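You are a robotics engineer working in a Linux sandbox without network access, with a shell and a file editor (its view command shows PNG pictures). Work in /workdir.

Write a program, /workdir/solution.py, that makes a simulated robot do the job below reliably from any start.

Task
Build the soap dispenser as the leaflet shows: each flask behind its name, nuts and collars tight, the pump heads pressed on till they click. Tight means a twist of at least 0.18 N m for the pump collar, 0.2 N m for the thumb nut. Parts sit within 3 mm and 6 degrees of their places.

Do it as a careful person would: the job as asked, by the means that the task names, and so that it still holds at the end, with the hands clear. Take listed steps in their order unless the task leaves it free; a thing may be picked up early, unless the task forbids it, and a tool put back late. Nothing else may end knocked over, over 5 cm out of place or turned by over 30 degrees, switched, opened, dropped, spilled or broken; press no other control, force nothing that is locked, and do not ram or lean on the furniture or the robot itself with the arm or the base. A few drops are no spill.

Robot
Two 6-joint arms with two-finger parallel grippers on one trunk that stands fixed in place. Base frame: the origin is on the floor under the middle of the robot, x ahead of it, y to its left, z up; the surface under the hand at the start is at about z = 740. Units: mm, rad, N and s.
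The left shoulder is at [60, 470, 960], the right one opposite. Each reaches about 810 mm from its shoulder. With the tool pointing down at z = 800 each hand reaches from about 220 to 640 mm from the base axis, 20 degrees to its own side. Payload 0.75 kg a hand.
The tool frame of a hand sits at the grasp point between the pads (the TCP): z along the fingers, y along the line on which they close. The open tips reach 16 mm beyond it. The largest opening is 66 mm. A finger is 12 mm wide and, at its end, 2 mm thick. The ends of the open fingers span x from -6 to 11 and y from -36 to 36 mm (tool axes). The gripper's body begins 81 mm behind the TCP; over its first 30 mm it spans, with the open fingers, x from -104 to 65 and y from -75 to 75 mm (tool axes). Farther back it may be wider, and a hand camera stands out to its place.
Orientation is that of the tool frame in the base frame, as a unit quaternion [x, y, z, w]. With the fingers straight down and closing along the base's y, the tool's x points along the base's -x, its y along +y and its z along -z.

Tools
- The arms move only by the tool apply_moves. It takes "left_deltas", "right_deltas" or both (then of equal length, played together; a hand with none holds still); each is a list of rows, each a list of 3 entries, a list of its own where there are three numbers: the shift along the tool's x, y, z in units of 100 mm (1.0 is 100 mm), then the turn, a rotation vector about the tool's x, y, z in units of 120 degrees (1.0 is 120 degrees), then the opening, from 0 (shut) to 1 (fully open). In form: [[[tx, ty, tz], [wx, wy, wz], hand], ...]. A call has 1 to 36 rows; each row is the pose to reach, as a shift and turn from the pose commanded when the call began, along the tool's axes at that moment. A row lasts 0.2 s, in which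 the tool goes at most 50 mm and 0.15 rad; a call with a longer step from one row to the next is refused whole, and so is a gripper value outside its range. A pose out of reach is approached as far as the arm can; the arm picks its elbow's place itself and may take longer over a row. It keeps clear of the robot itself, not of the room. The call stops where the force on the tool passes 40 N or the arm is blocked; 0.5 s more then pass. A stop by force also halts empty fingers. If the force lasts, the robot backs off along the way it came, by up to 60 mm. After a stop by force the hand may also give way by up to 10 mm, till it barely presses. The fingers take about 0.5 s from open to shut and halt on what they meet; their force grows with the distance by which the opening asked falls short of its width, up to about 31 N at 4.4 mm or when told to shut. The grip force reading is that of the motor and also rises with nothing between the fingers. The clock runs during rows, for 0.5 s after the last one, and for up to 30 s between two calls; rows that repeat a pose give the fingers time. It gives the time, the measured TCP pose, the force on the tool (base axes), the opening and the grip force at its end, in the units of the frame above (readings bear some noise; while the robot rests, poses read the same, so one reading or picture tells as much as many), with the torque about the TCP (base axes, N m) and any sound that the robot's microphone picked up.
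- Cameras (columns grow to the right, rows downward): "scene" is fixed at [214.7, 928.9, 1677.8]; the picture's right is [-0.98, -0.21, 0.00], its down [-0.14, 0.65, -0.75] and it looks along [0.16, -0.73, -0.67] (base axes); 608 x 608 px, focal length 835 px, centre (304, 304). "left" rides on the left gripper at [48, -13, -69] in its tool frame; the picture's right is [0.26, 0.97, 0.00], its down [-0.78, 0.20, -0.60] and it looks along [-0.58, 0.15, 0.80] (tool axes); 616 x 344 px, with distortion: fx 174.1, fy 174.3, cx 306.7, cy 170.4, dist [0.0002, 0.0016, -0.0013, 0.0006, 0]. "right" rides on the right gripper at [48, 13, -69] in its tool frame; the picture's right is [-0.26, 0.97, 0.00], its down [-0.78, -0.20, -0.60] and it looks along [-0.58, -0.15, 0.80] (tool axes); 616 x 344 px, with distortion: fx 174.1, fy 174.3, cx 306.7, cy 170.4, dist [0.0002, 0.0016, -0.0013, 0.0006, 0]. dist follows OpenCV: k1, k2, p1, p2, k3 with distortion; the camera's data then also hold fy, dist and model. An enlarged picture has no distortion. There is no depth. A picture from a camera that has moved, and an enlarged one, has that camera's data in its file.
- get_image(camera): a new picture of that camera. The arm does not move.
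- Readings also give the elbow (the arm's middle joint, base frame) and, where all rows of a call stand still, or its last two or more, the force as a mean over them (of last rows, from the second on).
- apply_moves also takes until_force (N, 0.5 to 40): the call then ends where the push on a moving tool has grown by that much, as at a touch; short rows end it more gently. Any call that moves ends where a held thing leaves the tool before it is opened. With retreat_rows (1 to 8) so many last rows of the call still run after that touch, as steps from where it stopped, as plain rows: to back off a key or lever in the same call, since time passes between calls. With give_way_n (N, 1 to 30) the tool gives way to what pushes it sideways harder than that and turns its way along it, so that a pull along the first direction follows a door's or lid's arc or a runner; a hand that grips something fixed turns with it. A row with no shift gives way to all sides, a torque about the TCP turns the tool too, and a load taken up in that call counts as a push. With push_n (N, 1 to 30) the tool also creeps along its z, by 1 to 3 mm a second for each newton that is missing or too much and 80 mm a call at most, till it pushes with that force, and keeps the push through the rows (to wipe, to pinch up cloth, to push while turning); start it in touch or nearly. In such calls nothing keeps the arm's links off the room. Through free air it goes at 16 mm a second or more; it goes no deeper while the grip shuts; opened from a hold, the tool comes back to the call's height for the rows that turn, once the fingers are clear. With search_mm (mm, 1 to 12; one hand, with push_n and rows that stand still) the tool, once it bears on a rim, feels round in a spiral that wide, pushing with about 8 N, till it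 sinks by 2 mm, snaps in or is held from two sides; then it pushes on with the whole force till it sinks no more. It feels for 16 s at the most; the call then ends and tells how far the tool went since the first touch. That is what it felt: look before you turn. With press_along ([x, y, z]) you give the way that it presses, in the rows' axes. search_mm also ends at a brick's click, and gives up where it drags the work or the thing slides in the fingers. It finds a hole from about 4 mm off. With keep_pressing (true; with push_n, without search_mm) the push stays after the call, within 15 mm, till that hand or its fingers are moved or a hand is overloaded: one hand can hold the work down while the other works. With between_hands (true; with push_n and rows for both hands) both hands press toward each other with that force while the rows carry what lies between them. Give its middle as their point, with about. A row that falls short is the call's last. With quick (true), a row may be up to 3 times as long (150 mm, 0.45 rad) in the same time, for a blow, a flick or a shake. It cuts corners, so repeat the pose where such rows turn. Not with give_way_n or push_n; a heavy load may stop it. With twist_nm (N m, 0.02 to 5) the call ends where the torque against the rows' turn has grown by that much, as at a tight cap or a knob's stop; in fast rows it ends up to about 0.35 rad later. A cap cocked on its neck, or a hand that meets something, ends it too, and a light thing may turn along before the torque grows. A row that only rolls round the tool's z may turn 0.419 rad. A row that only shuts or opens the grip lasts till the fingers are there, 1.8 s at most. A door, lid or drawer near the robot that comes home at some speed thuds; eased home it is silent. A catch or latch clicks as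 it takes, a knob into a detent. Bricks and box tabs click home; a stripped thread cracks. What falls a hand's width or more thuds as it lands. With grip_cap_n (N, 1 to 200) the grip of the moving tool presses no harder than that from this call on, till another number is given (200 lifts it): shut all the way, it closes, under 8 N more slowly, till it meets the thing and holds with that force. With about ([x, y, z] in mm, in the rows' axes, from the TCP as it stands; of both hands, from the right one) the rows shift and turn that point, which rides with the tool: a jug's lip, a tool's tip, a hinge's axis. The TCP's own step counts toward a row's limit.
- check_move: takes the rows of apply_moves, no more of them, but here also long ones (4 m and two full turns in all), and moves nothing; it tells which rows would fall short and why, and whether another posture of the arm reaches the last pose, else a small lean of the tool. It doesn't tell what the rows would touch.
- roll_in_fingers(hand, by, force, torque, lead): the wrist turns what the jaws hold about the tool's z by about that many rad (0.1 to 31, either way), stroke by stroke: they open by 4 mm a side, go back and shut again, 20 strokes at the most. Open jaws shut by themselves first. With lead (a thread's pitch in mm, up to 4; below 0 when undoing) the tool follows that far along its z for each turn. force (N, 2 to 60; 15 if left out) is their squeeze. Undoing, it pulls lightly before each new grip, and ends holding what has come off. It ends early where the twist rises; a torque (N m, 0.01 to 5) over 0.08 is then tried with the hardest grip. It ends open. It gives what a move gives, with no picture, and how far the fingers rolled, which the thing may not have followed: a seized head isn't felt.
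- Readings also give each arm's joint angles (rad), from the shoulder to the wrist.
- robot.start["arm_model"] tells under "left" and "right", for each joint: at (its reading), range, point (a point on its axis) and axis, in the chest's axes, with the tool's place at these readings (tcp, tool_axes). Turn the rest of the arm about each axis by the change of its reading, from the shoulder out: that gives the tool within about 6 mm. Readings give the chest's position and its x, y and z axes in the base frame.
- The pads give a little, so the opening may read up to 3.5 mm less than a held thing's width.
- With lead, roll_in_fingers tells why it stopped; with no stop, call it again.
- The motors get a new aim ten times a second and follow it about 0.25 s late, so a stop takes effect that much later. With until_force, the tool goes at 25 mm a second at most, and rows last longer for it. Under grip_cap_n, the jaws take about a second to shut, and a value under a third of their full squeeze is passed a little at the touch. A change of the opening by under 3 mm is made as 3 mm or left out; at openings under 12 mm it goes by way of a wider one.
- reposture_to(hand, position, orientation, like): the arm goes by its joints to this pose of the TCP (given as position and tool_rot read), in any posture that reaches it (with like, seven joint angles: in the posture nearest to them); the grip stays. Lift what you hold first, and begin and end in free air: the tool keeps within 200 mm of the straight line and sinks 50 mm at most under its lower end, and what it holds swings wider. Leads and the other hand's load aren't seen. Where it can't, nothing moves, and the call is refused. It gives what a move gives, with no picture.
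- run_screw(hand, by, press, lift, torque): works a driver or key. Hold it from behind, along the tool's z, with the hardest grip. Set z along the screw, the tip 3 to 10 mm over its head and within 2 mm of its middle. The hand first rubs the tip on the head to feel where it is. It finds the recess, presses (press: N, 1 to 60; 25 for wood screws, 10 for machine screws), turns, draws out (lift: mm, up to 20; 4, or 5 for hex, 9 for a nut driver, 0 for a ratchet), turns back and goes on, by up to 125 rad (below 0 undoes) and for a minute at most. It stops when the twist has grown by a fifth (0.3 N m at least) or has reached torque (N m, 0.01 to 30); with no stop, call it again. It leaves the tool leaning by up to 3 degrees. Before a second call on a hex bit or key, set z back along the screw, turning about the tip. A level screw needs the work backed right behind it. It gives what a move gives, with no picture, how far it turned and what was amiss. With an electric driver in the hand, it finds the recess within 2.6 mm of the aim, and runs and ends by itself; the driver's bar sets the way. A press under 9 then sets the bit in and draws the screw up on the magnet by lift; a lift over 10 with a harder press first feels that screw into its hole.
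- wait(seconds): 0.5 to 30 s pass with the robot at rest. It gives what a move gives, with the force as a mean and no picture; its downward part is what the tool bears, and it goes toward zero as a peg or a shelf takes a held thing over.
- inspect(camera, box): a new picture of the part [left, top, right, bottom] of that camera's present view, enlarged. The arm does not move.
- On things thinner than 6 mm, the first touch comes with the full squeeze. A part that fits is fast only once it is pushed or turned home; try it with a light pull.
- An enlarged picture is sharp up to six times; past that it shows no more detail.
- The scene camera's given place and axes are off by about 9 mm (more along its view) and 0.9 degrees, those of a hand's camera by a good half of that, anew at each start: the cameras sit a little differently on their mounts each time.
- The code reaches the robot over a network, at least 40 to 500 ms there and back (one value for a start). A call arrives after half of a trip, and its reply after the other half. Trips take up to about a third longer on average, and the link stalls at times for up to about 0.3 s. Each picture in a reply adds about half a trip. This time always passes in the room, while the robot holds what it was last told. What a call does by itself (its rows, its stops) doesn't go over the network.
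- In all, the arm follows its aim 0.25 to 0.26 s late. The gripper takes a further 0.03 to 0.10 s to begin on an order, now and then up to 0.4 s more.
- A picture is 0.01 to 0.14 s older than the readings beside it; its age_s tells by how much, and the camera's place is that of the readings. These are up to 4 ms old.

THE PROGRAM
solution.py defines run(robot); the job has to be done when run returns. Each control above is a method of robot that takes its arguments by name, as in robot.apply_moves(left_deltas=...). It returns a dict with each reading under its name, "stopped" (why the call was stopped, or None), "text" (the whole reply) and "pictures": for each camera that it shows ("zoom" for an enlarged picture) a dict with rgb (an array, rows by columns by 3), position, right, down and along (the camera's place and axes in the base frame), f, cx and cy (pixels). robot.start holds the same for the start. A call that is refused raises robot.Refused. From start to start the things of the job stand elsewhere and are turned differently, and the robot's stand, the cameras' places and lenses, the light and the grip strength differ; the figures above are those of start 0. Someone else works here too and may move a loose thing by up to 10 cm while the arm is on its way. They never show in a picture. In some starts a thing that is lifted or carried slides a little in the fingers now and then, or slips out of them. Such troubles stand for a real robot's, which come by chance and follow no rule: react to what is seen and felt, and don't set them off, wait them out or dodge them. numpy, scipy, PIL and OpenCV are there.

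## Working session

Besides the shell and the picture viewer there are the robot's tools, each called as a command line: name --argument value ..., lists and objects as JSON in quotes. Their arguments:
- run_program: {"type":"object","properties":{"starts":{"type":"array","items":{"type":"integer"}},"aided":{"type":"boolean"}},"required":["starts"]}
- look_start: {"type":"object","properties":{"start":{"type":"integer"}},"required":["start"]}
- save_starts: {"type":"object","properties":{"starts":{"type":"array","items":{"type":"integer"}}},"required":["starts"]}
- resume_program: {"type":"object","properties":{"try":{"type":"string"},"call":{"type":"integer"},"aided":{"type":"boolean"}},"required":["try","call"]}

Start 0 reads:
clock: 0.0
left_position: [340.0, 98.5, 1038.0]
left_tool_rot: [0.002, 1.0, 0.009, -0.006]
left_ft_force: [0.3, 0.2, 0.8]
left_wrist_torque: [0.01, 0.03, 0.0]
left_grip_width: 66.0
left_grasp_force: 0.1
left_joint angles: [0.925, 0.396, 0.0, 1.096, 0.0, 1.672, 0.92]
left_elbow: [163.0, 333.9, 1213.9]
right_position: [392.1, -225.7, 997.7]
right_tool_rot: [-0.002, 1.0, -0.005, -0.009]
right_ft_force: [-1.1, -0.1, -0.1]
right_wrist_torque: [0.02, 0.0, -0.01]
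right_grip_width: 66.0
right_grasp_force: 0.1
right_joint angles: [0.634, 0.206, 0.0, 1.511, 0.002, 1.445, 0.628]
right_elbow: [156.0, -399.1, 1241.0]
chest position: [0.2, 0.0, 960.0]
chest axes: [[1.0, 0.0, 0.0], [0.0, 1.0, 0.0], [0.0, 0.0, 1.0]]
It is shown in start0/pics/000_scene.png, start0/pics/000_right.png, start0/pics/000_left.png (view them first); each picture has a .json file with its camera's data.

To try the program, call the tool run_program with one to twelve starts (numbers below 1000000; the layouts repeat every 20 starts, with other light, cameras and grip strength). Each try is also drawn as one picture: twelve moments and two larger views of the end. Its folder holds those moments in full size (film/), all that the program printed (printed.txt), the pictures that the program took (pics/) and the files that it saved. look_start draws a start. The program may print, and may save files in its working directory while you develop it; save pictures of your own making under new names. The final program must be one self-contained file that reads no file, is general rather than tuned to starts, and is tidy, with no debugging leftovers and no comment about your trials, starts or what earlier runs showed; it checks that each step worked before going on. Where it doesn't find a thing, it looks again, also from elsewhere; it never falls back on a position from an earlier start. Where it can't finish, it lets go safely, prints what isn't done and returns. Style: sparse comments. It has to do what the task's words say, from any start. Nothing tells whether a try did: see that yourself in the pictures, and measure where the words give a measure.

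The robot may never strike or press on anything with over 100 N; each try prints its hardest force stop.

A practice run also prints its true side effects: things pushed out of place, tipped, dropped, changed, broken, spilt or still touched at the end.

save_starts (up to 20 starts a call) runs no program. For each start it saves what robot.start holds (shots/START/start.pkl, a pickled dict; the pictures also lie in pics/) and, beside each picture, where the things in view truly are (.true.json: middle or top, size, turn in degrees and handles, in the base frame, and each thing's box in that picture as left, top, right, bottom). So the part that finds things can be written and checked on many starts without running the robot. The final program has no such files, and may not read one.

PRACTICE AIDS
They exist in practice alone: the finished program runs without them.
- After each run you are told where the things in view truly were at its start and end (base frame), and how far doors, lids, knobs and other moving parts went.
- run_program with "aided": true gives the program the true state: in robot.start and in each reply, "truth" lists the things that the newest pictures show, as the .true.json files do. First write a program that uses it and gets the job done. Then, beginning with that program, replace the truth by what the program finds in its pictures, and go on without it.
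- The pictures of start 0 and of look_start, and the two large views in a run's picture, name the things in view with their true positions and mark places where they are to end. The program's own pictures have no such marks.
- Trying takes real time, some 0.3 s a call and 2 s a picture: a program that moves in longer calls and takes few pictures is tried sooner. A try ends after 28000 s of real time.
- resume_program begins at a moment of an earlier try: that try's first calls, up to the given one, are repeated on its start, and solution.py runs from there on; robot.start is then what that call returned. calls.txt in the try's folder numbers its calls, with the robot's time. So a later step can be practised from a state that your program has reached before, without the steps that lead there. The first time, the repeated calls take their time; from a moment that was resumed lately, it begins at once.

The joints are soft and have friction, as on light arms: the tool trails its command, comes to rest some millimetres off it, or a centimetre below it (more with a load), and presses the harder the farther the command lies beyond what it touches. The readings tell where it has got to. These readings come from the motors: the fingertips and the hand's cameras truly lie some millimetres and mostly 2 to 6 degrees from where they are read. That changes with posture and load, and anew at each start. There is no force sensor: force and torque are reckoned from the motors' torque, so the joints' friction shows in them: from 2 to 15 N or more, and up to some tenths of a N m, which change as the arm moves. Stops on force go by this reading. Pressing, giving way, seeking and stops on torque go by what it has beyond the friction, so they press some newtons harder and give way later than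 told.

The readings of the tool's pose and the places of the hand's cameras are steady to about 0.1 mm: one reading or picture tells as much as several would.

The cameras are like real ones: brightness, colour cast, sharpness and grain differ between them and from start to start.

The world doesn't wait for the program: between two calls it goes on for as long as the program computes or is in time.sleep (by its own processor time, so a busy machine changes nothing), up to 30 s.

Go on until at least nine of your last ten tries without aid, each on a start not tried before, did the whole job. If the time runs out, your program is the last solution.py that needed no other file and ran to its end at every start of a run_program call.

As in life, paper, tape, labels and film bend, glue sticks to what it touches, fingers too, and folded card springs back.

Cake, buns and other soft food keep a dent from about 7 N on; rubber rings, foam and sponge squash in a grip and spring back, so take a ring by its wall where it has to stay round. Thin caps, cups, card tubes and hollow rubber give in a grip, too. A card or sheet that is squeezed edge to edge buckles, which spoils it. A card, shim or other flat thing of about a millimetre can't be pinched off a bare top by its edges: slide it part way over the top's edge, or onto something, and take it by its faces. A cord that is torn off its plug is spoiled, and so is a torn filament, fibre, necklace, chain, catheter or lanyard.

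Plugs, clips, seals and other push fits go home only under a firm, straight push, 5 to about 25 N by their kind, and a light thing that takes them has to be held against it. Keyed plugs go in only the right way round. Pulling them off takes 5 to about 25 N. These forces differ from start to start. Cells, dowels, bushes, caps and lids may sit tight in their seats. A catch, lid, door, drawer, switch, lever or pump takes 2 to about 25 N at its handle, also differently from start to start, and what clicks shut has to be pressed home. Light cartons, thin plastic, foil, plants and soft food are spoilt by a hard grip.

```bash
cd /workdir; ls -laR . | head -50; cat start0/pics/*.json; nproc; free -g; python3 -c "import cv2, scipy, numpy; print(cv2.__version__, scipy.__version__, numpy.__version__)"
```

```text
.:
total 16
drwxr-xr-x  4 agent agent 4096 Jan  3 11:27 .
drwxr-xr-x 22 root  root  4096 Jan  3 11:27 ..
drwxr-xr-x  2 agent agent 4096 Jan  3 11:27 pics
drwxr-xr-x  3 agent agent 4096 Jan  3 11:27 start0

./pics:
total 8
drwxr-xr-x 2 agent agent 4096 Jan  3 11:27 .
drwxr-xr-x 4 agent agent 4096 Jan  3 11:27 ..

./start0:
total 12
drwxr-xr-x 3 agent agent 4096 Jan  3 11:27 .
drwxr-xr-x 4 agent agent 4096 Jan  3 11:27 ..
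drwxr-xr-x 2 agent agent 4096 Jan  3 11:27 pics

./start0/pics:
total 1096
drwxr-xr-x 2 agent agent   4096 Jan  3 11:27 .
drwxr-xr-x 3 agent agent   4096 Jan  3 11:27 ..
-rw-r--r-- 1 agent agent    273 Jan  1  1970 000_left.json
-rw-r--r-- 1 agent agent 312135 Jan  1  1970 000_left.png
-rw-r--r-- 1 agent agent    274 Jan  1  1970 000_right.json
-rw-r--r-- 1 agent agent 248026 Jan  1  1970 000_right.png
-rw-r--r-- 1 agent agent    196 Jan  1  1970 000_scene.json
-rw-r--r-- 1 agent agent 534319 Jan  1  1970 000_scene.png
{"position": [291.6, 83.4, 1107.0], "right": [-0.2523, 0.9675, 0.0195], "down": [0.7832, 0.1923, 0.5912], "along": [0.5681, 0.1645, -0.8063], "f": 174.1, "cx": 306.7, "cy": 170.4, "fy": 174.3, "dist": [0.0002, 0.0016, -0.0013, 0.0006, 0], "model": "radial", "age_s": 0.113}{"position": [345.8, -213.2, 1070.0], "right": [0.252, 0.9676, -0.0161], "down": [0.7865, -0.195, 0.586], "along": [0.5639, -0.1603, -0.8101], "f": 174.1, "cx": 306.7, "cy": 170.4, "fy": 174.3, "dist": [0.0002, 0.0016, -0.0013, 0.0006, 0], "model": "radial", "age_s": 0.092}{"position": [214.7, 928.9, 1677.8], "right": [-0.9773, -0.212, 0.0], "down": [-0.1413, 0.6512, -0.7456], "along": [0.1581, -0.7287, -0.6664], "f": 835.2, "cx": 304.0, "cy": 304.0, "age_s": 0.103}2
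               total        used        free      shared  buff/cache   available
Mem:               3           0           3           0           0           3
Swap:              0           0           0
4.12.0 1.16.1 2.3.5
```

View /workdir/start0/pics/000_scene.png

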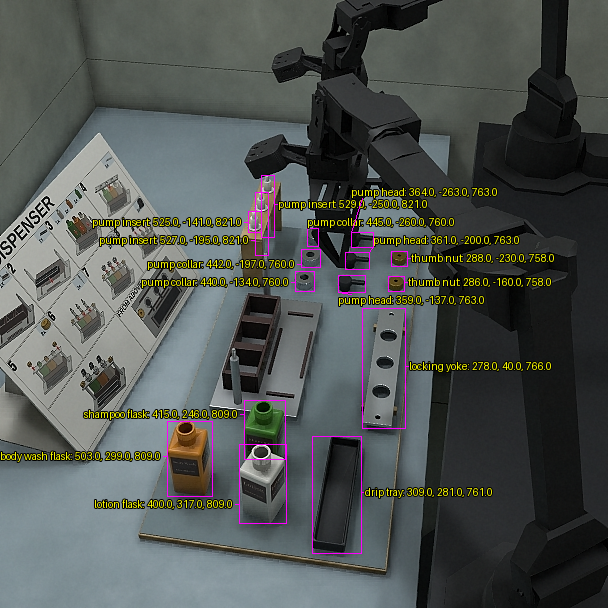

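View /workdir/start0/pics/000_right.png

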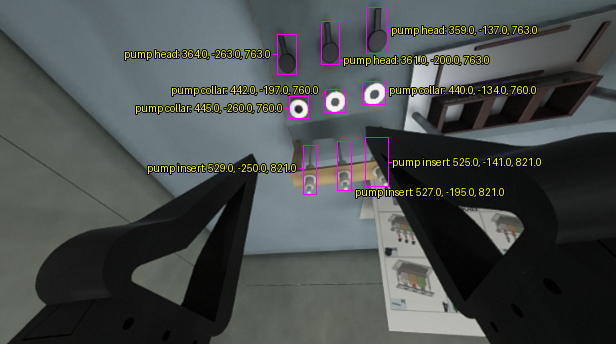

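View /workdir/start0/pics/000_left.png

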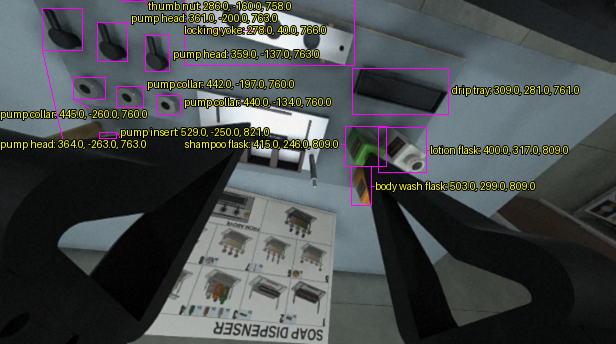

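save_starts --starts '[0,1,2,3,4,5,6,7,8,9,10,11,12,13,14,15,16,17,18,19]'

```text
shots/0: start.pkl, pics/000_scene.true.json, pics/000_right.true.json, pics/000_left.true.json
shots/1: start.pkl, pics/000_scene.true.json, pics/000_right.true.json, pics/000_left.true.json
shots/2: start.pkl, pics/000_scene.true.json, pics/000_right.true.json, pics/000_left.true.json
shots/3: start.pkl, pics/000_scene.true.json, pics/000_right.true.json, pics/000_left.true.json
shots/4: start.pkl, pics/000_scene.true.json, pics/000_right.true.json, pics/000_left.true.json
shots/5: start.pkl, pics/000_scene.true.json, pics/000_right.true.json, pics/000_left.true.json
shots/6: start.pkl, pics/000_scene.true.json, pics/000_right.true.json, pics/000_left.true.json
shots/7: start.pkl, pics/000_scene.true.json, pics/000_right.true.json, pics/000_left.true.json
shots/8: start.pkl, pics/000_scene.true.json, pics/000_right.true.json, pics/000_left.true.json
shots/9: start.pkl, pics/000_scene.true.json, pics/000_right.true.json, pics/000_left.true.json
shots/10: start.pkl, pics/000_scene.true.json, pics/000_right.true.json, pics/000_left.true.json
shots/11: start.pkl, pics/000_scene.true.json, pics/000_right.true.json, pics/000_left.true.json
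shots/12: start.pkl, pics/000_scene.true.json, pics/000_right.true.json, pics/000_left.true.json
shots/13: start.pkl, pics/000_scene.true.json, pics/000_right.true.json, pics/000_left.true.json
shots/14: start.pkl, pics/000_scene.true.json, pics/000_right.true.json, pics/000_left.true.json
shots/15: start.pkl, pics/000_scene.true.json, pics/000_right.true.json, pics/000_left.true.json
shots/16: start.pkl, pics/000_scene.true.json, pics/000_right.true.json, pics/000_left.true.json
shots/17: start.pkl, pics/000_scene.true.json, pics/000_right.true.json, pics/000_left.true.json
shots/18: start.pkl, pics/000_scene.true.json, pics/000_right.true.json, pics/000_left.true.json
shots/19: start.pkl, pics/000_scene.true.json, pics/000_right.true.json, pics/000_left.true.json
```

```bash
cd /workdir; ls -R shots | head -30; cat shots/0/pics/*scene*.true.json; python3 -c "
import pickle
d=pickle.load(open('shots/0/start.pkl','rb'))
for k,v in d.items():
    if k!='pictures': print(k, ':', v)
for k,v in d['pictures'].items(): print(k,{a:b for a,b in v.items() if a!='rgb'})
"
```

```text
shots:
0
1
10
11
12
13
14
15
16
17
18
19
2
3
4
5
6
7
8
9

shots/0:
pics
start.pkl

shots/0/pics:
000_left.json
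000_left.png
000_left.true.json
{"time_s": 0.0, "things": [{"name": "shampoo flask", "centre": [415.0, 246.0, 809.0], "size": [44.0, 44.0, 114.0], "yaw": -93.0, "tilt": 0, "foot_top_z": [752.0, 866.0], "box": [244, 400, 285, 459]}, {"name": "pump insert", "centre": [525.0, -141.0, 821.0], "size": [23.0, 23.0, 131.0], "yaw": -88.0, "tilt": 0, "foot_top_z": [756.0, 887.0], "box": [248, 211, 261, 232]}, {"name": "body wash flask", "centre": [503.0, 299.0, 809.0], "size": [44.0, 44.0, 114.0], "yaw": -87.0, "tilt": 0, "foot_top_z": [752.0, 866.0], "box": [167, 421, 212, 496]}, {"name": "pump insert", "centre": [527.0, -195.0, 821.0], "size": [23.0, 23.0, 131.0], "yaw": -88.0, "tilt": 0, "foot_top_z": [756.0, 887.0], "box": [255, 192, 268, 255]}, {"name": "lotion flask", "centre": [400.0, 317.0, 809.0], "size": [44.0, 44.0, 114.0], "yaw": -16.0, "tilt": 0, "foot_top_z": [752.0, 866.0], "box": [239, 444, 286, 523]}, {"name": "pump insert", "centre": [529.0, -250.0, 821.0], "size": [23.0, 23.0, 131.0], "yaw": -88.0, "tilt": 0, "foot_top_z": [756.0, 887.0], "box": [261, 175, 274, 237]}, {"name": "locking yoke", "centre": [278.0, 40.0, 766.0], "size": [246.0, 42.0, 5.0], "yaw": -88.0, "tilt": 0, "foot_top_z": [764.0, 769.0], "box": [362, 308, 405, 428]}, {"name": "drip tray", "centre": [309.0, 281.0, 761.0], "size": [170.0, 42.0, 18.0], "yaw": -88.0, "tilt": 0, "foot_top_z": [752.0, 770.0], "box": [312, 436, 361, 553]}, {"name": "pump collar", "centre": [440.0, -134.0, 760.0], "size": [32.0, 32.0, 16.0], "yaw": -88.0, "tilt": 0, "foot_top_z": [752.0, 768.0], "box": [295, 271, 314, 291]}, {"name": "pump head", "centre": [359.0, -137.0, 763.0], "size": [25.0, 46.0, 22.0], "yaw": -88.0, "tilt": 0, "foot_top_z": [752.0, 774.0], "box": [338, 275, 365, 292]}, {"name": "pump collar", "centre":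 [442.0, -197.0, 760.0], "size": [32.0, 32.0, 16.0], "yaw": -88.0, "tilt": 0, "foot_top_z": [752.0, 768.0], "box": [301, 249, 320, 267]}, {"name": "pump head", "centre": [361.0, -200.0, 763.0], "size": [25.0, 46.0, 22.0], "yaw": -88.0, "tilt": 0, "foot_top_z": [752.0, 774.0], "box": [345, 252, 369, 269]}, {"name": "pump collar", "centre": [445.0, -260.0, 760.0], "size": [32.0, 32.0, 16.0], "yaw": -88.0, "tilt": 0, "foot_top_z": [752.0, 768.0], "box": [307, 228, 318, 246]}, {"name": "pump head", "centre": [364.0, -263.0, 763.0], "size": [25.0, 46.0, 22.0], "yaw": -88.0, "tilt": 0, "foot_top_z": [752.0, 774.0], "box": [351, 232, 373, 247]}, {"name": "thumb nut", "centre": [286.0, -160.0, 758.0], "size": [26.0, 25.0, 13.0], "yaw": -88.0, "tilt": 0, "foot_top_z": [752.0, 765.0], "box": [388, 276, 404, 291]}, {"name": "thumb nut", "centre": [288.0, -230.0, 758.0], "size": [26.0, 25.0, 13.0], "yaw": -88.0, "tilt": 0, "foot_top_z": [752.0, 765.0], "box": [391, 251, 407, 266]}]}stopped : None
text : clock: 0.0
left_position: [340.0, 98.5, 1038.0]
left_tool_rot: [0.002, 1.0, 0.009, -0.006]
left_ft_force: [0.3, 0.2, 0.8]
left_wrist_torque: [0.01, 0.03, 0.0]
left_grip_width: 66.0
left_grasp_force: 0.1
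left_joint angles: [0.925, 0.396, 0.0, 1.096, 0.0, 1.672, 0.92]
left_elbow: [163.0, 333.9, 1213.9]
right_position: [392.1, -225.7, 997.7]
right_tool_rot: [-0.002, 1.0, -0.005, -0.009]
right_ft_force: [-1.1, -0.1, -0.1]
right_wrist_torque: [0.02, 0.0, -0.01]
right_grip_width: 66.0
right_grasp_force: 0.1
right_joint angles: [0.634, 0.206, 0.0, 1.511, 0.002, 1.445, 0.628]
right_elbow: [156.0, -399.1, 1241.0]
chest position: [0.2, 0.0, 960.0]
chest axes: [[1.0, 0.0, 0.0], [0.0, 1.0, 0.0], [0.0, 0.0, 1.0]]
clock : 0.0
left_position : [340.0, 98.5, 1038.0]
left_tool_rot : [0.002, 1.0, 0.009, -0.006]
left_ft_force : [0.3, 0.2, 0.8]
left_wrist_torque : [0.01, 0.03, 0.0]
left_grip_width : 66.0
left_grasp_force : 0.1
left_joint angles : [0.925, 0.396, 0.0, 1.096, 0.0, 1.672, 0.92]
left_elbow : [163.0, 333.9, 1213.9]
right_position : [392.1, -225.7, 997.7]
right_tool_rot : [-0.002, 1.0, -0.005, -0.009]
right_ft_force : [-1.1, -0.1, -0.1]
right_wrist_torque : [0.02, 0.0, -0.01]
right_grip_width : 66.0
right_grasp_force : 0.1
right_joint angles : [0.634, 0.206, 0.0, 1.511, 0.002, 1.445, 0.628]
right_elbow : [156.0, -399.1, 1241.0]
chest position : [0.2, 0.0, 960.0]
chest axes : [[1.0, 0.0, 0.0], [0.0, 1.0, 0.0], [0.0, 0.0, 1.0]]
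arm_model : {'left': {'at': [0.9252, 0.39549, 0.0, 1.09624, 0.00017, 1.67255, 0.92014], 'range': [[-3.05433, 3.05433], [-1.81514, 1.22173], [0.0, 0.0], [0.03491, 3.10669], [-3.05433, 3.05433], [-1.8326, 2.19911], [-3.05433, 3.05433]], 'point': [[60.0, 470.0, -48.0], [60.0, 470.0, 0.0], [60.0, 470.0, 0.0], [162.6, 333.8, 253.9], [282.6, 174.5, 269.7], [342.5, 94.9, 277.6], [341.1, 96.8, 172.9]], 'axis': [[0.0, 0.0, -1.0], [0.7987, 0.6017, 0.0], [0.0, 0.0, 0.0], [0.7987, 0.6017, 0.0], [-0.5998, 0.7963, -0.079], [0.7988, 0.6017, -0.0001], [0.0137, -0.018, 0.9997]], 'slides': [False, False, False, False, False, False, False], 'tcp': [339.9, 98.5, 77.9], 'tool_axes': [[-0.9999, 0.0042, 0.013], [0.0044, 0.9998, 0.0179], [-0.0129, 0.018, -0.9998]]}, 'right': {'at': [0.63303, 0.20577, 0.0, 1.51198, 0.00209, 1.44566, 0.62814], 'range': [[-3.05433, 3.05433], [-1.81514, 1.22173], [0.0, 0.0], [0.03491, 3.10669], [-3.05433, 3.05433], [-1.8326, 2.19911], [-3.05433, 3.05433]], 'point': [[60.0, -470.0, -48.1], [60.0, -470.0, 0.0], [60.0, -470.0, 0.0], [156.4, -399.2, 281.5], [315.9, -282.2, 252.2], [395.7, -223.7, 237.6], [393.7, -224.9, 132.9]], 'axis': [[0.0, 0.0, 1.0], [-0.5916, 0.8063, 0.0], [0.0, 0.0, 0.0], [-0.5916, 0.8063, 0.0], [0.7976, 0.5852, -0.1464], [-0.5913, 0.8064, 0.0021], [-0.0189, -0.0112, -0.9998]], 'slides': [False, False, False, False, False, False, False], 'tcp': [392.0, -225.9, 37.9], 'tool_axes': [[-0.9998, -0.0036, 0.0181], [-0.0038, 0.9999, -0.0111], [-0.0181, -0.0112, -0.9998]]}}
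scene {'position': array([ 214.7,  928.9, 1677.8]), 'right': array([-0.9773, -0.212 ,  0.    ]), 'down': array([-0.1413,  0.6512, -0.7456]), 'along': array([ 0.1581, -0.7287, -0.6664]), 'f': 835.2, 'cx': 304.0, 'cy': 304.0, 'age_s': 0.103}
right {'position': array([ 345.8, -213.2, 1070. ]), 'right': array([ 0.252 ,  0.9676, -0.0161]), 'down': array([ 0.7865, -0.195 ,  0.586 ]), 'along': array([ 0.5639, -0.1603, -0.8101]), 'f': 174.1, 'cx': 306.7, 'cy': 170.4, 'fy': 174.3, 'dist': array([ 0.0002,  0.0016, -0.0013,  0.0006,  0.    ]), 'model': 'radial', 'age_s': 0.092}
left {'position': array([ 291.6,   83.4, 1107. ]), 'right': array([-0.2523,  0.9675,  0.0195]), 'down': array([0.7832, 0.1923, 0.5912]), 'along': array([ 0.5681,  0.1645, -0.8063]), 'f': 174.1, 'cx': 306.7, 'cy': 170.4, 'fy': 174.3, 'dist': array([ 0.0002,  0.0016, -0.0013,  0.0006,  0.    ]), 'model': 'radial', 'age_s': 0.113}
```

```bash
cd /workdir; mkdir -p w; cat > w/mont.py <<'E'
import sys,cv2,numpy as np
def mont(files,cols,scale=1.0,out='w/m.png',labels=None):
    ims=[cv2.imread(f) if isinstance(f,str) else f for f in files]
    ims=[cv2.resize(i,None,fx=scale,fy=scale,interpolation=cv2.INTER_AREA if scale<1 else cv2.INTER_CUBIC) for i in ims]
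    h=max(i.shape[0] for i in ims); w=max(i.shape[1] for i in ims)
    rows=(len(ims)+cols-1)//cols
    M=np.zeros((rows*h,cols*w,3),np.uint8)
    for k,i in enumerate(ims):
        r,c=divmod(k,cols); M[r*h:r*h+i.shape[0],c*w:c*w+i.shape[1]]=i
        t=labels[k] if labels else (files[k].split('/')[-1] if isinstance(files[k],str) else str(k))
        cv2.putText(M,t,(c*w+3,r*h+14),0,0.45,(0,255,255),1)
    cv2.imwrite(out,M)
if __name__=='__main__':
    mont(sys.argv[4:],int(sys.argv[1]),float(sys.argv[2]),sys.argv[3])
E
python3 - <<'E'
import sys; sys.path.insert(0,'w')
from mont import mont
mont([f'shots/{i}/pics/000_scene.png' for i in range(0,9)],3,1.0,'w/m1.png',[str(i) for i in range(0,9)])
mont([f'shots/{i}/pics/000_scene.png' for i in range(9,20)],4,0.8,'w/m2.png',[str(i) for i in range(9,20)])
import pickle,json
for i in range(20):
    d=pickle.load(open(f'shots/{i}/start.pkl','rb'))
    print(i,d['left_position'],d['right_position'],d['chest position'],d['pictures']['scene']['position'],d['pictures']['scene']['along'],d['pictures']['scene']['f'],d['pictures']['left']['f'],d['pictures']['right']['f'], d['arm_model']['left']['point'][1])
E
```

```text
0 [340.0, 98.5, 1038.0] [392.1, -225.7, 997.7] [0.2, 0.0, 960.0] [ 214.7  928.9 1677.8] [ 0.1581 -0.7287 -0.6664] 835.2 174.1 174.1 [60.0, 470.0, 0.0]
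1 [315.7, 160.4, 1096.3] [376.5, -179.1, 973.6] [-0.1, 0.0, 959.9] [ 299.7  637.9 1545.1] [ 0.2288 -0.5882 -0.7757] 559.4 174.1 174.1 [60.0, 470.0, 0.0]
2 [340.2, 94.7, 1012.3] [405.7, -336.6, 1060.1] [-0.1, -0.0, 959.9] [  12.7 -409.3 1548.1] [ 0.4644  0.4611 -0.7561] 633.3 174.1 174.1 [60.0, 470.0, 0.0]
3 [276.9, 85.3, 1054.5] [330.7, -122.9, 993.3] [-0.1, 0.0, 959.9] [ 471.   713.3 1515.9] [ 0.0024 -0.6937 -0.7203] 629.4 174.1 174.1 [60.0, 470.0, 0.0]
4 [349.8, 46.5, 1006.9] [379.2, -320.7, 1002.3] [0.1, 0.0, 959.8] [   9.1 -404.6 1480.1] [ 0.4766  0.482  -0.7352] 572.0 174.1 174.1 [60.0, 470.0, 0.0]
5 [351.0, 22.9, 971.7] [380.3, -281.8, 1062.8] [-0.1, 0.0, 959.9] [ 205.1  150.4 1712.3] [ 0.2917 -0.2502 -0.9232] 620.2 174.1 174.1 [60.0, 470.0, 0.0]
6 [344.0, 80.0, 1002.6] [393.2, -322.4, 1018.2] [0.0, -0.1, 960.0] [-183.3  410.3 1343.8] [ 0.6669 -0.5333 -0.5205] 551.2 174.1 174.1 [60.0, 470.0, 0.0]
7 [339.4, 96.4, 1029.4] [368.9, -195.7, 1016.2] [0.0, 0.2, 960.0] [  55.3 -587.9 1876.8] [ 0.3247  0.4832 -0.813 ] 835.2 174.1 174.1 [60.0, 470.0, 0.0]
8 [322.5, 146.0, 1042.5] [329.2, -125.4, 1010.0] [0.0, 0.1, 960.0] [  70.7  976.9 1650.9] [ 0.2987 -0.7079 -0.6401] 833.3 174.1 174.1 [60.0, 470.0, 0.0]
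9 [343.0, 83.4, 973.1] [314.2, -163.1, 1058.2] [0.1, -0.1, 960.0] [ 298.7  208.7 1734.7] [ 0.1922 -0.2029 -0.9602] 595.5 174.1 174.1 [60.0, 470.0, 0.0]
10 [275.7, 88.3, 1051.9] [320.3, -149.9, 1043.1] [0.1, 0.0, 959.9] [ 380.1  664.9 1482. ] [ 0.0865 -0.6928 -0.7159] 576.5 174.1 174.1 [60.0, 470.0, 0.0]
11 [284.2, 54.9, 1051.0] [335.8, -248.5, 1025.2] [0.1, 0.1, 960.0] [ 369.5  683.2 1411.4] [ 0.1321 -0.7597 -0.6367] 595.0 174.1 174.1 [60.0, 470.0, 0.0]
12 [351.1, 32.9, 971.8] [451.1, -395.7, 1019.5] [-0.0, -0.2, 960.1] [-253.8  681.8 1599.9] [ 0.5213 -0.6191 -0.5874] 835.2 174.1 174.1 [60.0, 470.0, 0.0]
13 [350.6, 32.1, 993.4] [424.1, -322.0, 1050.5] [0.0, 0.1, 960.0] [  31.7  560.2 1915.3] [ 0.2941 -0.4662 -0.8344] 812.9 174.1 174.1 [60.0, 470.0, 0.0]
14 [346.3, 68.3, 972.3] [357.6, -216.1, 1037.9] [0.0, 0.0, 960.0] [ 166.2 -607.7 1391.9] [ 0.2976  0.6828 -0.6672] 640.7 174.1 174.1 [60.0, 470.0, 0.0]
15 [346.6, 65.2, 1001.3] [339.8, -244.0, 1007.4] [-0.2, 0.0, 960.0] [ 263.  -497.7 1587.7] [ 0.1751  0.5559 -0.8126] 678.8 174.1 174.1 [60.0, 470.0, 0.0]
16 [342.8, 84.3, 1020.6] [340.1, -242.5, 1034.4] [0.1, -0.1, 960.0] [ 233.   686.1 1366.6] [ 0.2607 -0.7579 -0.598 ] 595.9 174.1 174.1 [60.0, 470.0, 0.0]
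17 [339.3, 98.1, 1035.1] [344.1, -237.2, 1071.1] [-0.2, -0.1, 960.1] [  91.   963.1 1489.8] [ 0.3552 -0.7902 -0.4995] 835.2 174.1 174.1 [60.0, 470.0, 0.0]
18 [341.0, 90.5, 1022.7] [346.5, -233.8, 1020.0] [0.1, 0.1, 959.9] [ 294.9  732.1 1336. ] [ 0.1798 -0.8183 -0.546 ] 624.3 174.1 174.1 [60.0, 470.0, 0.0]
19 [384.4, 161.9, 973.6] [321.5, -146.2, 1024.5] [0.1, -0.1, 960.1] [ 338.5  693.2 1527.5] [ 0.2029 -0.6221 -0.7562] 558.0 174.1 174.1 [60.0, 470.0, 0.0]
```

View /workdir/w/m1.png

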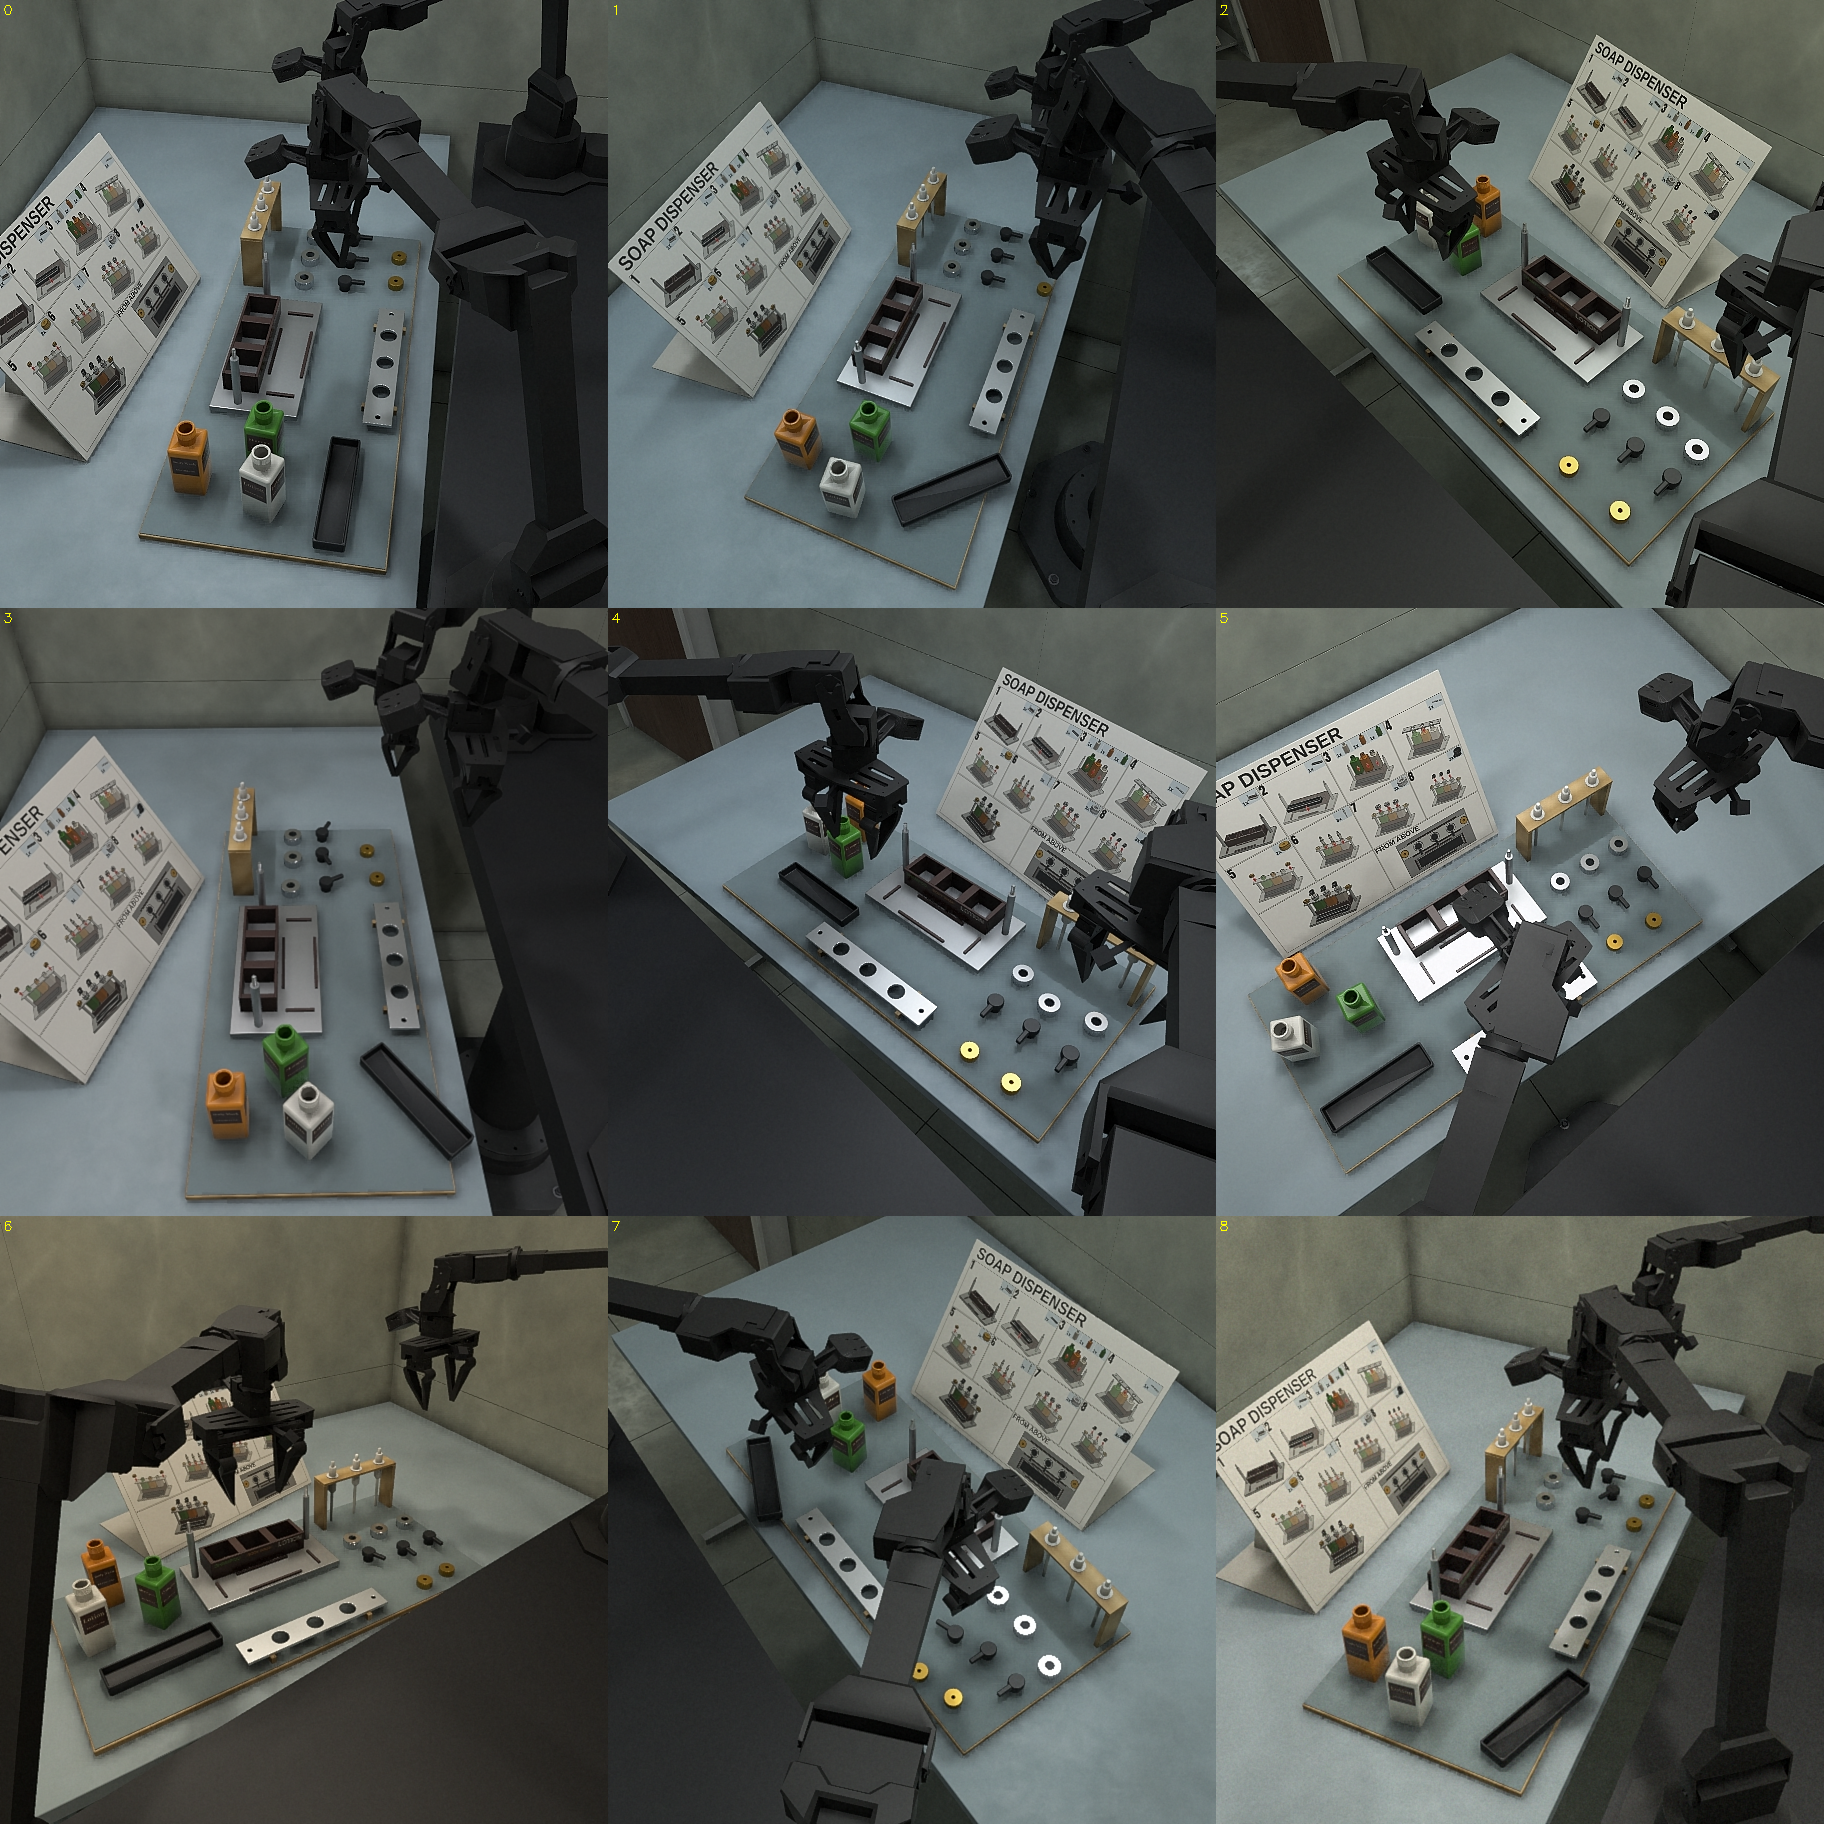

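```bash
cd /workdir; python3 - <<'E'
import json,glob
for i in range(20):
    T={}
    for c in ['scene','left','right']:
        for t in json.load(open(f'shots/{i}/pics/000_{c}.true.json'))['things']:
            T[(t['name'],tuple(t['centre']))]=t
    print('---',i)
    s=''
    for k in sorted(T):
        t=T[k]; s+=f"{t['name'].replace('pump ','').replace(' flask','')}({t['centre'][0]:.0f},{t['centre'][1]:.0f},{t['centre'][2]:.0f};{t['yaw']:.0f}) "
    print(s)
    if i<3: print({t['name']:t['size'] for t in T.values()}, set(k for t in T.values() for k in t))
E
cat > solution.py <<'E'
import numpy as np
def run(robot):
    r=robot.inspect(camera='scene',box=[340,30,570,310])
    r=robot.inspect(camera='scene',box=[340,50,450,160])
    r=robot.inspect(camera='scene',box=[420,80,560,220])
    r=robot.inspect(camera='scene',box=[320,110,440,230])
    r=robot.inspect(camera='scene',box=[390,160,520,300])
    r=robot.inspect(camera='scene',box=[260,210,440,390])
    r=robot.inspect(camera='scene',box=[330,360,510,540])
    r=robot.inspect(camera='scene',box=[430,290,570,430])
    r=robot.inspect(camera='scene',box=[190,310,330,450])
    print(r['text'])
    print({k:v for k,v in r['pictures']['zoom'].items() if k!='rgb'}, r['pictures']['zoom']['rgb'].shape)
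    r=robot.inspect(camera='left',box=[250,100,400,200])
    print({k:v for k,v in r['pictures']['zoom'].items() if k!='rgb'}, r['pictures']['zoom']['rgb'].shape)
    r=robot.inspect(camera='left',box=[0,0,616,344])
    print({k:v for k,v in r['pictures']['zoom'].items() if k!='rgb'}, r['pictures']['zoom']['rgb'].shape)
    r=robot.get_image(camera='left')
    print(r['text'])
    print(r.get('truth'))
E
```

```text
--- 0
body wash(503,299,809;-87) drip tray(309,281,761;-88) locking yoke(278,40,766;-88) lotion(400,317,809;-16) collar(440,-134,760;-88) collar(442,-197,760;-88) collar(445,-260,760;-88) head(359,-137,763;-88) head(361,-200,763;-88) head(364,-263,763;-88) insert(525,-141,821;-88) insert(527,-195,821;-88) insert(529,-250,821;-88) shampoo(415,246,809;-93) thumb nut(286,-160,758;-88) thumb nut(288,-230,758;-88) 
{'shampoo flask': [44.0, 44.0, 114.0], 'pump insert': [23.0, 23.0, 131.0], 'body wash flask': [44.0, 44.0, 114.0], 'lotion flask': [44.0, 44.0, 114.0], 'locking yoke': [246.0, 42.0, 5.0], 'drip tray': [170.0, 42.0, 18.0], 'pump collar': [32.0, 32.0, 16.0], 'pump head': [25.0, 46.0, 22.0], 'thumb nut': [26.0, 25.0, 13.0]} {'box', 'size', 'yaw', 'foot_top_z', 'centre', 'tilt', 'name'}
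--- 1
body wash(588,355,809;-90) drip tray(365,331,761;44) locking yoke(348,109,766;-91) lotion(499,396,809;-84) collar(497,-200,760;-91) collar(498,-137,760;-91) collar(499,-74,760;-91) head(416,-198,763;-91) head(417,-135,763;-91) head(419,-72,763;-91) insert(582,-195,821;-91) insert(583,-140,821;-91) insert(584,-85,821;-91) shampoo(497,306,809;-96) thumb nut(324,-86,758;-178) thumb nut(342,-160,758;-91) 
{'shampoo flask': [44.0, 44.0, 114.0], 'pump insert': [23.0, 23.0, 131.0], 'body wash flask': [44.0, 44.0, 114.0], 'lotion flask': [44.0, 44.0, 114.0], 'locking yoke': [246.0, 42.0, 5.0], 'drip tray': [170.0, 42.0, 18.0], 'pump collar': [32.0, 32.0, 16.0], 'pump head': [25.0, 46.0, 22.0], 'thumb nut': [26.0, 25.0, 13.0]} {'box', 'size', 'yaw', 'foot_top_z', 'centre', 'tilt', 'name'}
--- 2
body wash(588,272,809;-91) drip tray(393,271,761;-92) locking yoke(342,33,766;-92) lotion(500,316,809;-85) collar(472,-276,760;-13) collar(487,-217,760;-92) collar(490,-154,760;-92) head(403,-276,763;-92) head(406,-213,763;-92) head(409,-150,763;-92) insert(569,-278,821;-92) insert(572,-223,821;-92) insert(574,-168,821;-92) shampoo(496,226,809;-97) thumb nut(333,-256,758;45) thumb nut(334,-167,758;-92) 
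{'shampoo flask': [44.0, 44.0, 114.0], 'pump insert': [23.0, 23.0, 131.0], 'body wash flask': [44.0, 44.0, 114.0], 'lotion flask': [44.0, 44.0, 114.0], 'locking yoke': [246.0, 42.0, 5.0], 'drip tray': [170.0, 42.0, 18.0], 'pump collar': [32.0, 32.0, 16.0], 'pump head': [25.0, 46.0, 22.0], 'thumb nut': [26.0, 25.0, 13.0]} {'box', 'size', 'yaw', 'foot_top_z', 'centre', 'tilt', 'name'}
--- 3
body wash(562,350,809;-88) drip tray(328,323,761;-53) locking yoke(329,98,766;-89) lotion(465,371,809;136) collar(486,-143,760;-89) collar(487,-206,760;-89) collar(490,-68,760;23) head(419,-80,763;-62) head(427,-218,763;-26) head(429,-142,763;-157) insert(571,-144,821;-89) insert(571,-89,821;-89) insert(572,-199,821;-89) shampoo(493,290,809;-54) thumb nut(339,-93,758;34) thumb nut(351,-168,758;-175) 
--- 4
body wash(544,276,809;-86) drip tray(374,204,761;92) locking yoke(322,15,766;-87) lotion(465,301,809;12) collar(471,-217,760;-26) collar(486,-157,760;-87) collar(492,-283,760;-87) head(405,-161,763;-87) head(408,-224,763;-87) head(411,-287,763;-87) insert(571,-163,821;-87) insert(574,-218,821;-87) insert(577,-273,821;-87) shampoo(457,222,809;-92) thumb nut(332,-185,758;-87) thumb nut(335,-255,758;-87) 
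--- 5
body wash(620,226,809;-94) drip tray(425,231,761;-95) locking yoke(366,-5,766;-95) lotion(549,282,809;-118) collar(496,-322,760;-95) collar(501,-259,760;-95) collar(506,-197,760;-95) head(415,-316,763;-95) head(420,-253,763;-95) head(425,-190,763;-95) insert(581,-323,821;-95) insert(585,-268,821;-95) insert(590,-213,821;-95) shampoo(526,183,809;-100) thumb nut(355,-271,758;-99) thumb nut(369,-195,758;92) 
--- 6
body wash(557,241,809;-95) drip tray(380,228,761;-94) locking yoke(296,19,766;-96) lotion(472,291,809;-89) collar(415,-303,760;-96) collar(423,-240,760;-96) collar(430,-177,760;-96) head(335,-294,763;-96) head(342,-231,763;-96) head(367,-172,763;-75) insert(501,-306,821;-96) insert(507,-251,821;-96) insert(513,-197,821;-96) shampoo(463,190,809;-66) thumb nut(265,-249,758;-96) thumb nut(267,-194,758;-93) 
--- 7
body wash(591,294,809;-87) drip tray(340,270,761;-112) locking yoke(362,38,766;-88) lotion(500,331,809;-81) collar(512,-273,760;142) collar(522,-138,760;-88) collar(524,-201,760;-88) head(427,-144,763;-161) head(443,-203,763;-88) head(445,-266,763;-88) insert(607,-146,821;-88) insert(609,-201,821;-88) insert(610,-256,821;-88) shampoo(484,226,809;19) thumb nut(353,-172,758;-81) thumb nut(370,-232,758;-88) 
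--- 8
body wash(559,351,809;-89) drip tray(315,334,761;71) locking yoke(324,101,766;-90) lotion(469,391,809;-83) collar(479,-205,760;-90) collar(482,-92,760;-104) collar(494,-154,760;158) head(388,-151,763;156) head(398,-205,763;-90) head(398,-79,763;-90) insert(564,-199,821;-90) insert(564,-144,821;-90) insert(564,-89,821;-90) shampoo(469,301,809;-95) thumb nut(324,-169,758;-90) thumb nut(324,-99,758;-90) 
--- 9
body wash(615,305,809;-92) drip tray(373,291,761;64) locking yoke(366,69,766;-93) lotion(527,350,809;-86) collar(507,-183,760;-93) collar(510,-120,760;-93) collar(518,-243,760;80) head(422,-241,763;-93) head(425,-172,763;63) head(430,-115,763;-93) insert(588,-244,821;-93) insert(591,-190,821;-93) insert(595,-135,821;-93) shampoo(522,260,809;-98) thumb nut(349,-113,758;-62) thumb nut(350,-201,758;-93) 
--- 10
body wash(561,308,809;-89) drip tray(366,299,761;-90) locking yoke(325,60,766;-90) lotion(472,349,809;-83) collar(478,-122,760;-90) collar(487,-258,760;-73) collar(495,-194,760;50) head(397,-247,763;-90) head(397,-184,763;-90) head(398,-121,763;-90) insert(563,-242,821;-90) insert(563,-187,821;-90) insert(563,-132,821;-90) shampoo(471,259,809;-95) thumb nut(323,-140,758;-90) thumb nut(335,-206,758;-119) 
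--- 11
body wash(599,252,809;-93) drip tray(403,256,761;-94) locking yoke(346,20,766;-94) lotion(512,298,809;-87) collar(478,-297,760;-94) collar(483,-234,760;-94) collar(496,-185,760;17) head(391,-305,763;-44) head(402,-228,763;-94) head(406,-168,763;40) insert(563,-297,821;-94) insert(567,-242,821;-94) insert(571,-187,821;-94) shampoo(505,208,809;-99) thumb nut(310,-263,758;145) thumb nut(312,-162,758;74) 
--- 12
body wash(544,203,809;-93) drip tray(348,207,761;-94) locking yoke(291,-30,766;-94) lotion(474,262,809;102) collar(424,-346,760;-94) collar(428,-283,760;-94) collar(433,-220,760;-94) head(343,-340,763;-94) head(348,-277,763;-94) head(352,-215,763;-94) insert(509,-346,821;-94) insert(513,-291,821;-94) insert(517,-236,821;-94) shampoo(450,159,809;-99) thumb nut(272,-299,758;-94) thumb nut(277,-229,758;-94) 
--- 13
body wash(599,250,809;-95) drip tray(372,276,761;82) locking yoke(337,28,766;-96) lotion(514,300,809;-89) collar(442,-294,760;-106) collar(464,-231,760;-96) collar(471,-168,760;-96) head(376,-285,763;-96) head(391,-159,763;-96) head(403,-230,763;-114) insert(542,-297,821;-96) insert(548,-243,821;-96) insert(554,-188,821;-96) shampoo(487,230,809;-149) thumb nut(315,-171,758;-96) thumb nut(322,-250,758;89) 
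--- 14
body wash(505,271,809;-39) drip tray(326,250,761;-83) locking yoke(314,7,766;-83) lotion(425,312,809;-76) collar(488,-154,760;-83) collar(495,-217,760;-83) collar(502,-279,760;-83) head(408,-163,763;-83) head(422,-289,763;-83) head(433,-208,763;78) insert(574,-154,821;-83) insert(580,-209,821;-83) insert(586,-264,821;-83) shampoo(435,222,809;-88) thumb nut(336,-192,758;-83) thumb nut(344,-261,758;-83) 
--- 15
body wash(573,268,809;-95) drip tray(329,273,761;76) locking yoke(313,45,766;-96) lotion(488,317,809;-89) collar(423,-290,760;-177) collar(440,-214,760;-96) collar(453,-167,760;-98) head(353,-267,763;-96) head(360,-205,763;-96) head(367,-142,763;-96) insert(519,-279,821;-96) insert(525,-225,821;-96) insert(531,-170,821;-96) shampoo(486,207,809;-91) thumb nut(283,-224,758;-96) thumb nut(291,-154,758;-96) 
--- 16
body wash(514,263,809;-88) drip tray(319,249,761;-89) locking yoke(284,8,766;-89) lotion(423,301,809;-82) collar(441,-248,760;-177) collar(442,-169,760;-89) collar(445,-295,760;-89) head(362,-170,763;-89) head(363,-233,763;-89) head(364,-296,763;-89) insert(528,-177,821;-89) insert(529,-232,821;-89) insert(530,-287,821;-89) shampoo(444,199,809;55) thumb nut(288,-192,758;-89) thumb nut(289,-262,758;-89) 
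--- 17
body wash(580,271,809;-87) drip tray(414,195,761;89) locking yoke(353,14,766;-88) lotion(489,308,809;-81) collar(513,-161,760;-88) collar(515,-224,760;-88) collar(517,-287,760;-88) head(434,-227,763;-88) head(436,-290,763;-88) head(446,-161,763;-34) insert(598,-169,821;-88) insert(600,-224,821;-88) insert(602,-279,821;-88) shampoo(491,218,809;-93) thumb nut(359,-186,758;-88) thumb nut(370,-275,758;167) 
--- 18
body wash(588,289,809;172) drip tray(413,240,761;-93) locking yoke(322,70,766;-95) lotion(507,331,809;13) collar(450,-248,760;-95) collar(456,-185,760;-95) collar(461,-122,760;-95) head(375,-178,763;-95) head(381,-115,763;-95) head(397,-242,763;7) insert(536,-249,821;-95) insert(540,-194,821;-95) insert(545,-139,821;-95) shampoo(484,257,809;-100) thumb nut(305,-210,758;101) thumb nut(305,-129,758;-95) 
--- 19
body wash(588,375,809;-86) drip tray(358,356,761;77) locking yoke(365,114,766;-87) lotion(496,411,809;-80) collar(529,-58,760;-87) collar(532,-121,760;-87) collar(535,-184,760;-87) head(448,-62,763;-87) head(449,-188,763;70) head(451,-125,763;-87) insert(614,-64,821;-87) insert(617,-119,821;-87) insert(620,-174,821;-87) shampoo(501,321,809;-92) thumb nut(375,-86,758;-87) thumb nut(378,-156,758;-87) 
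```

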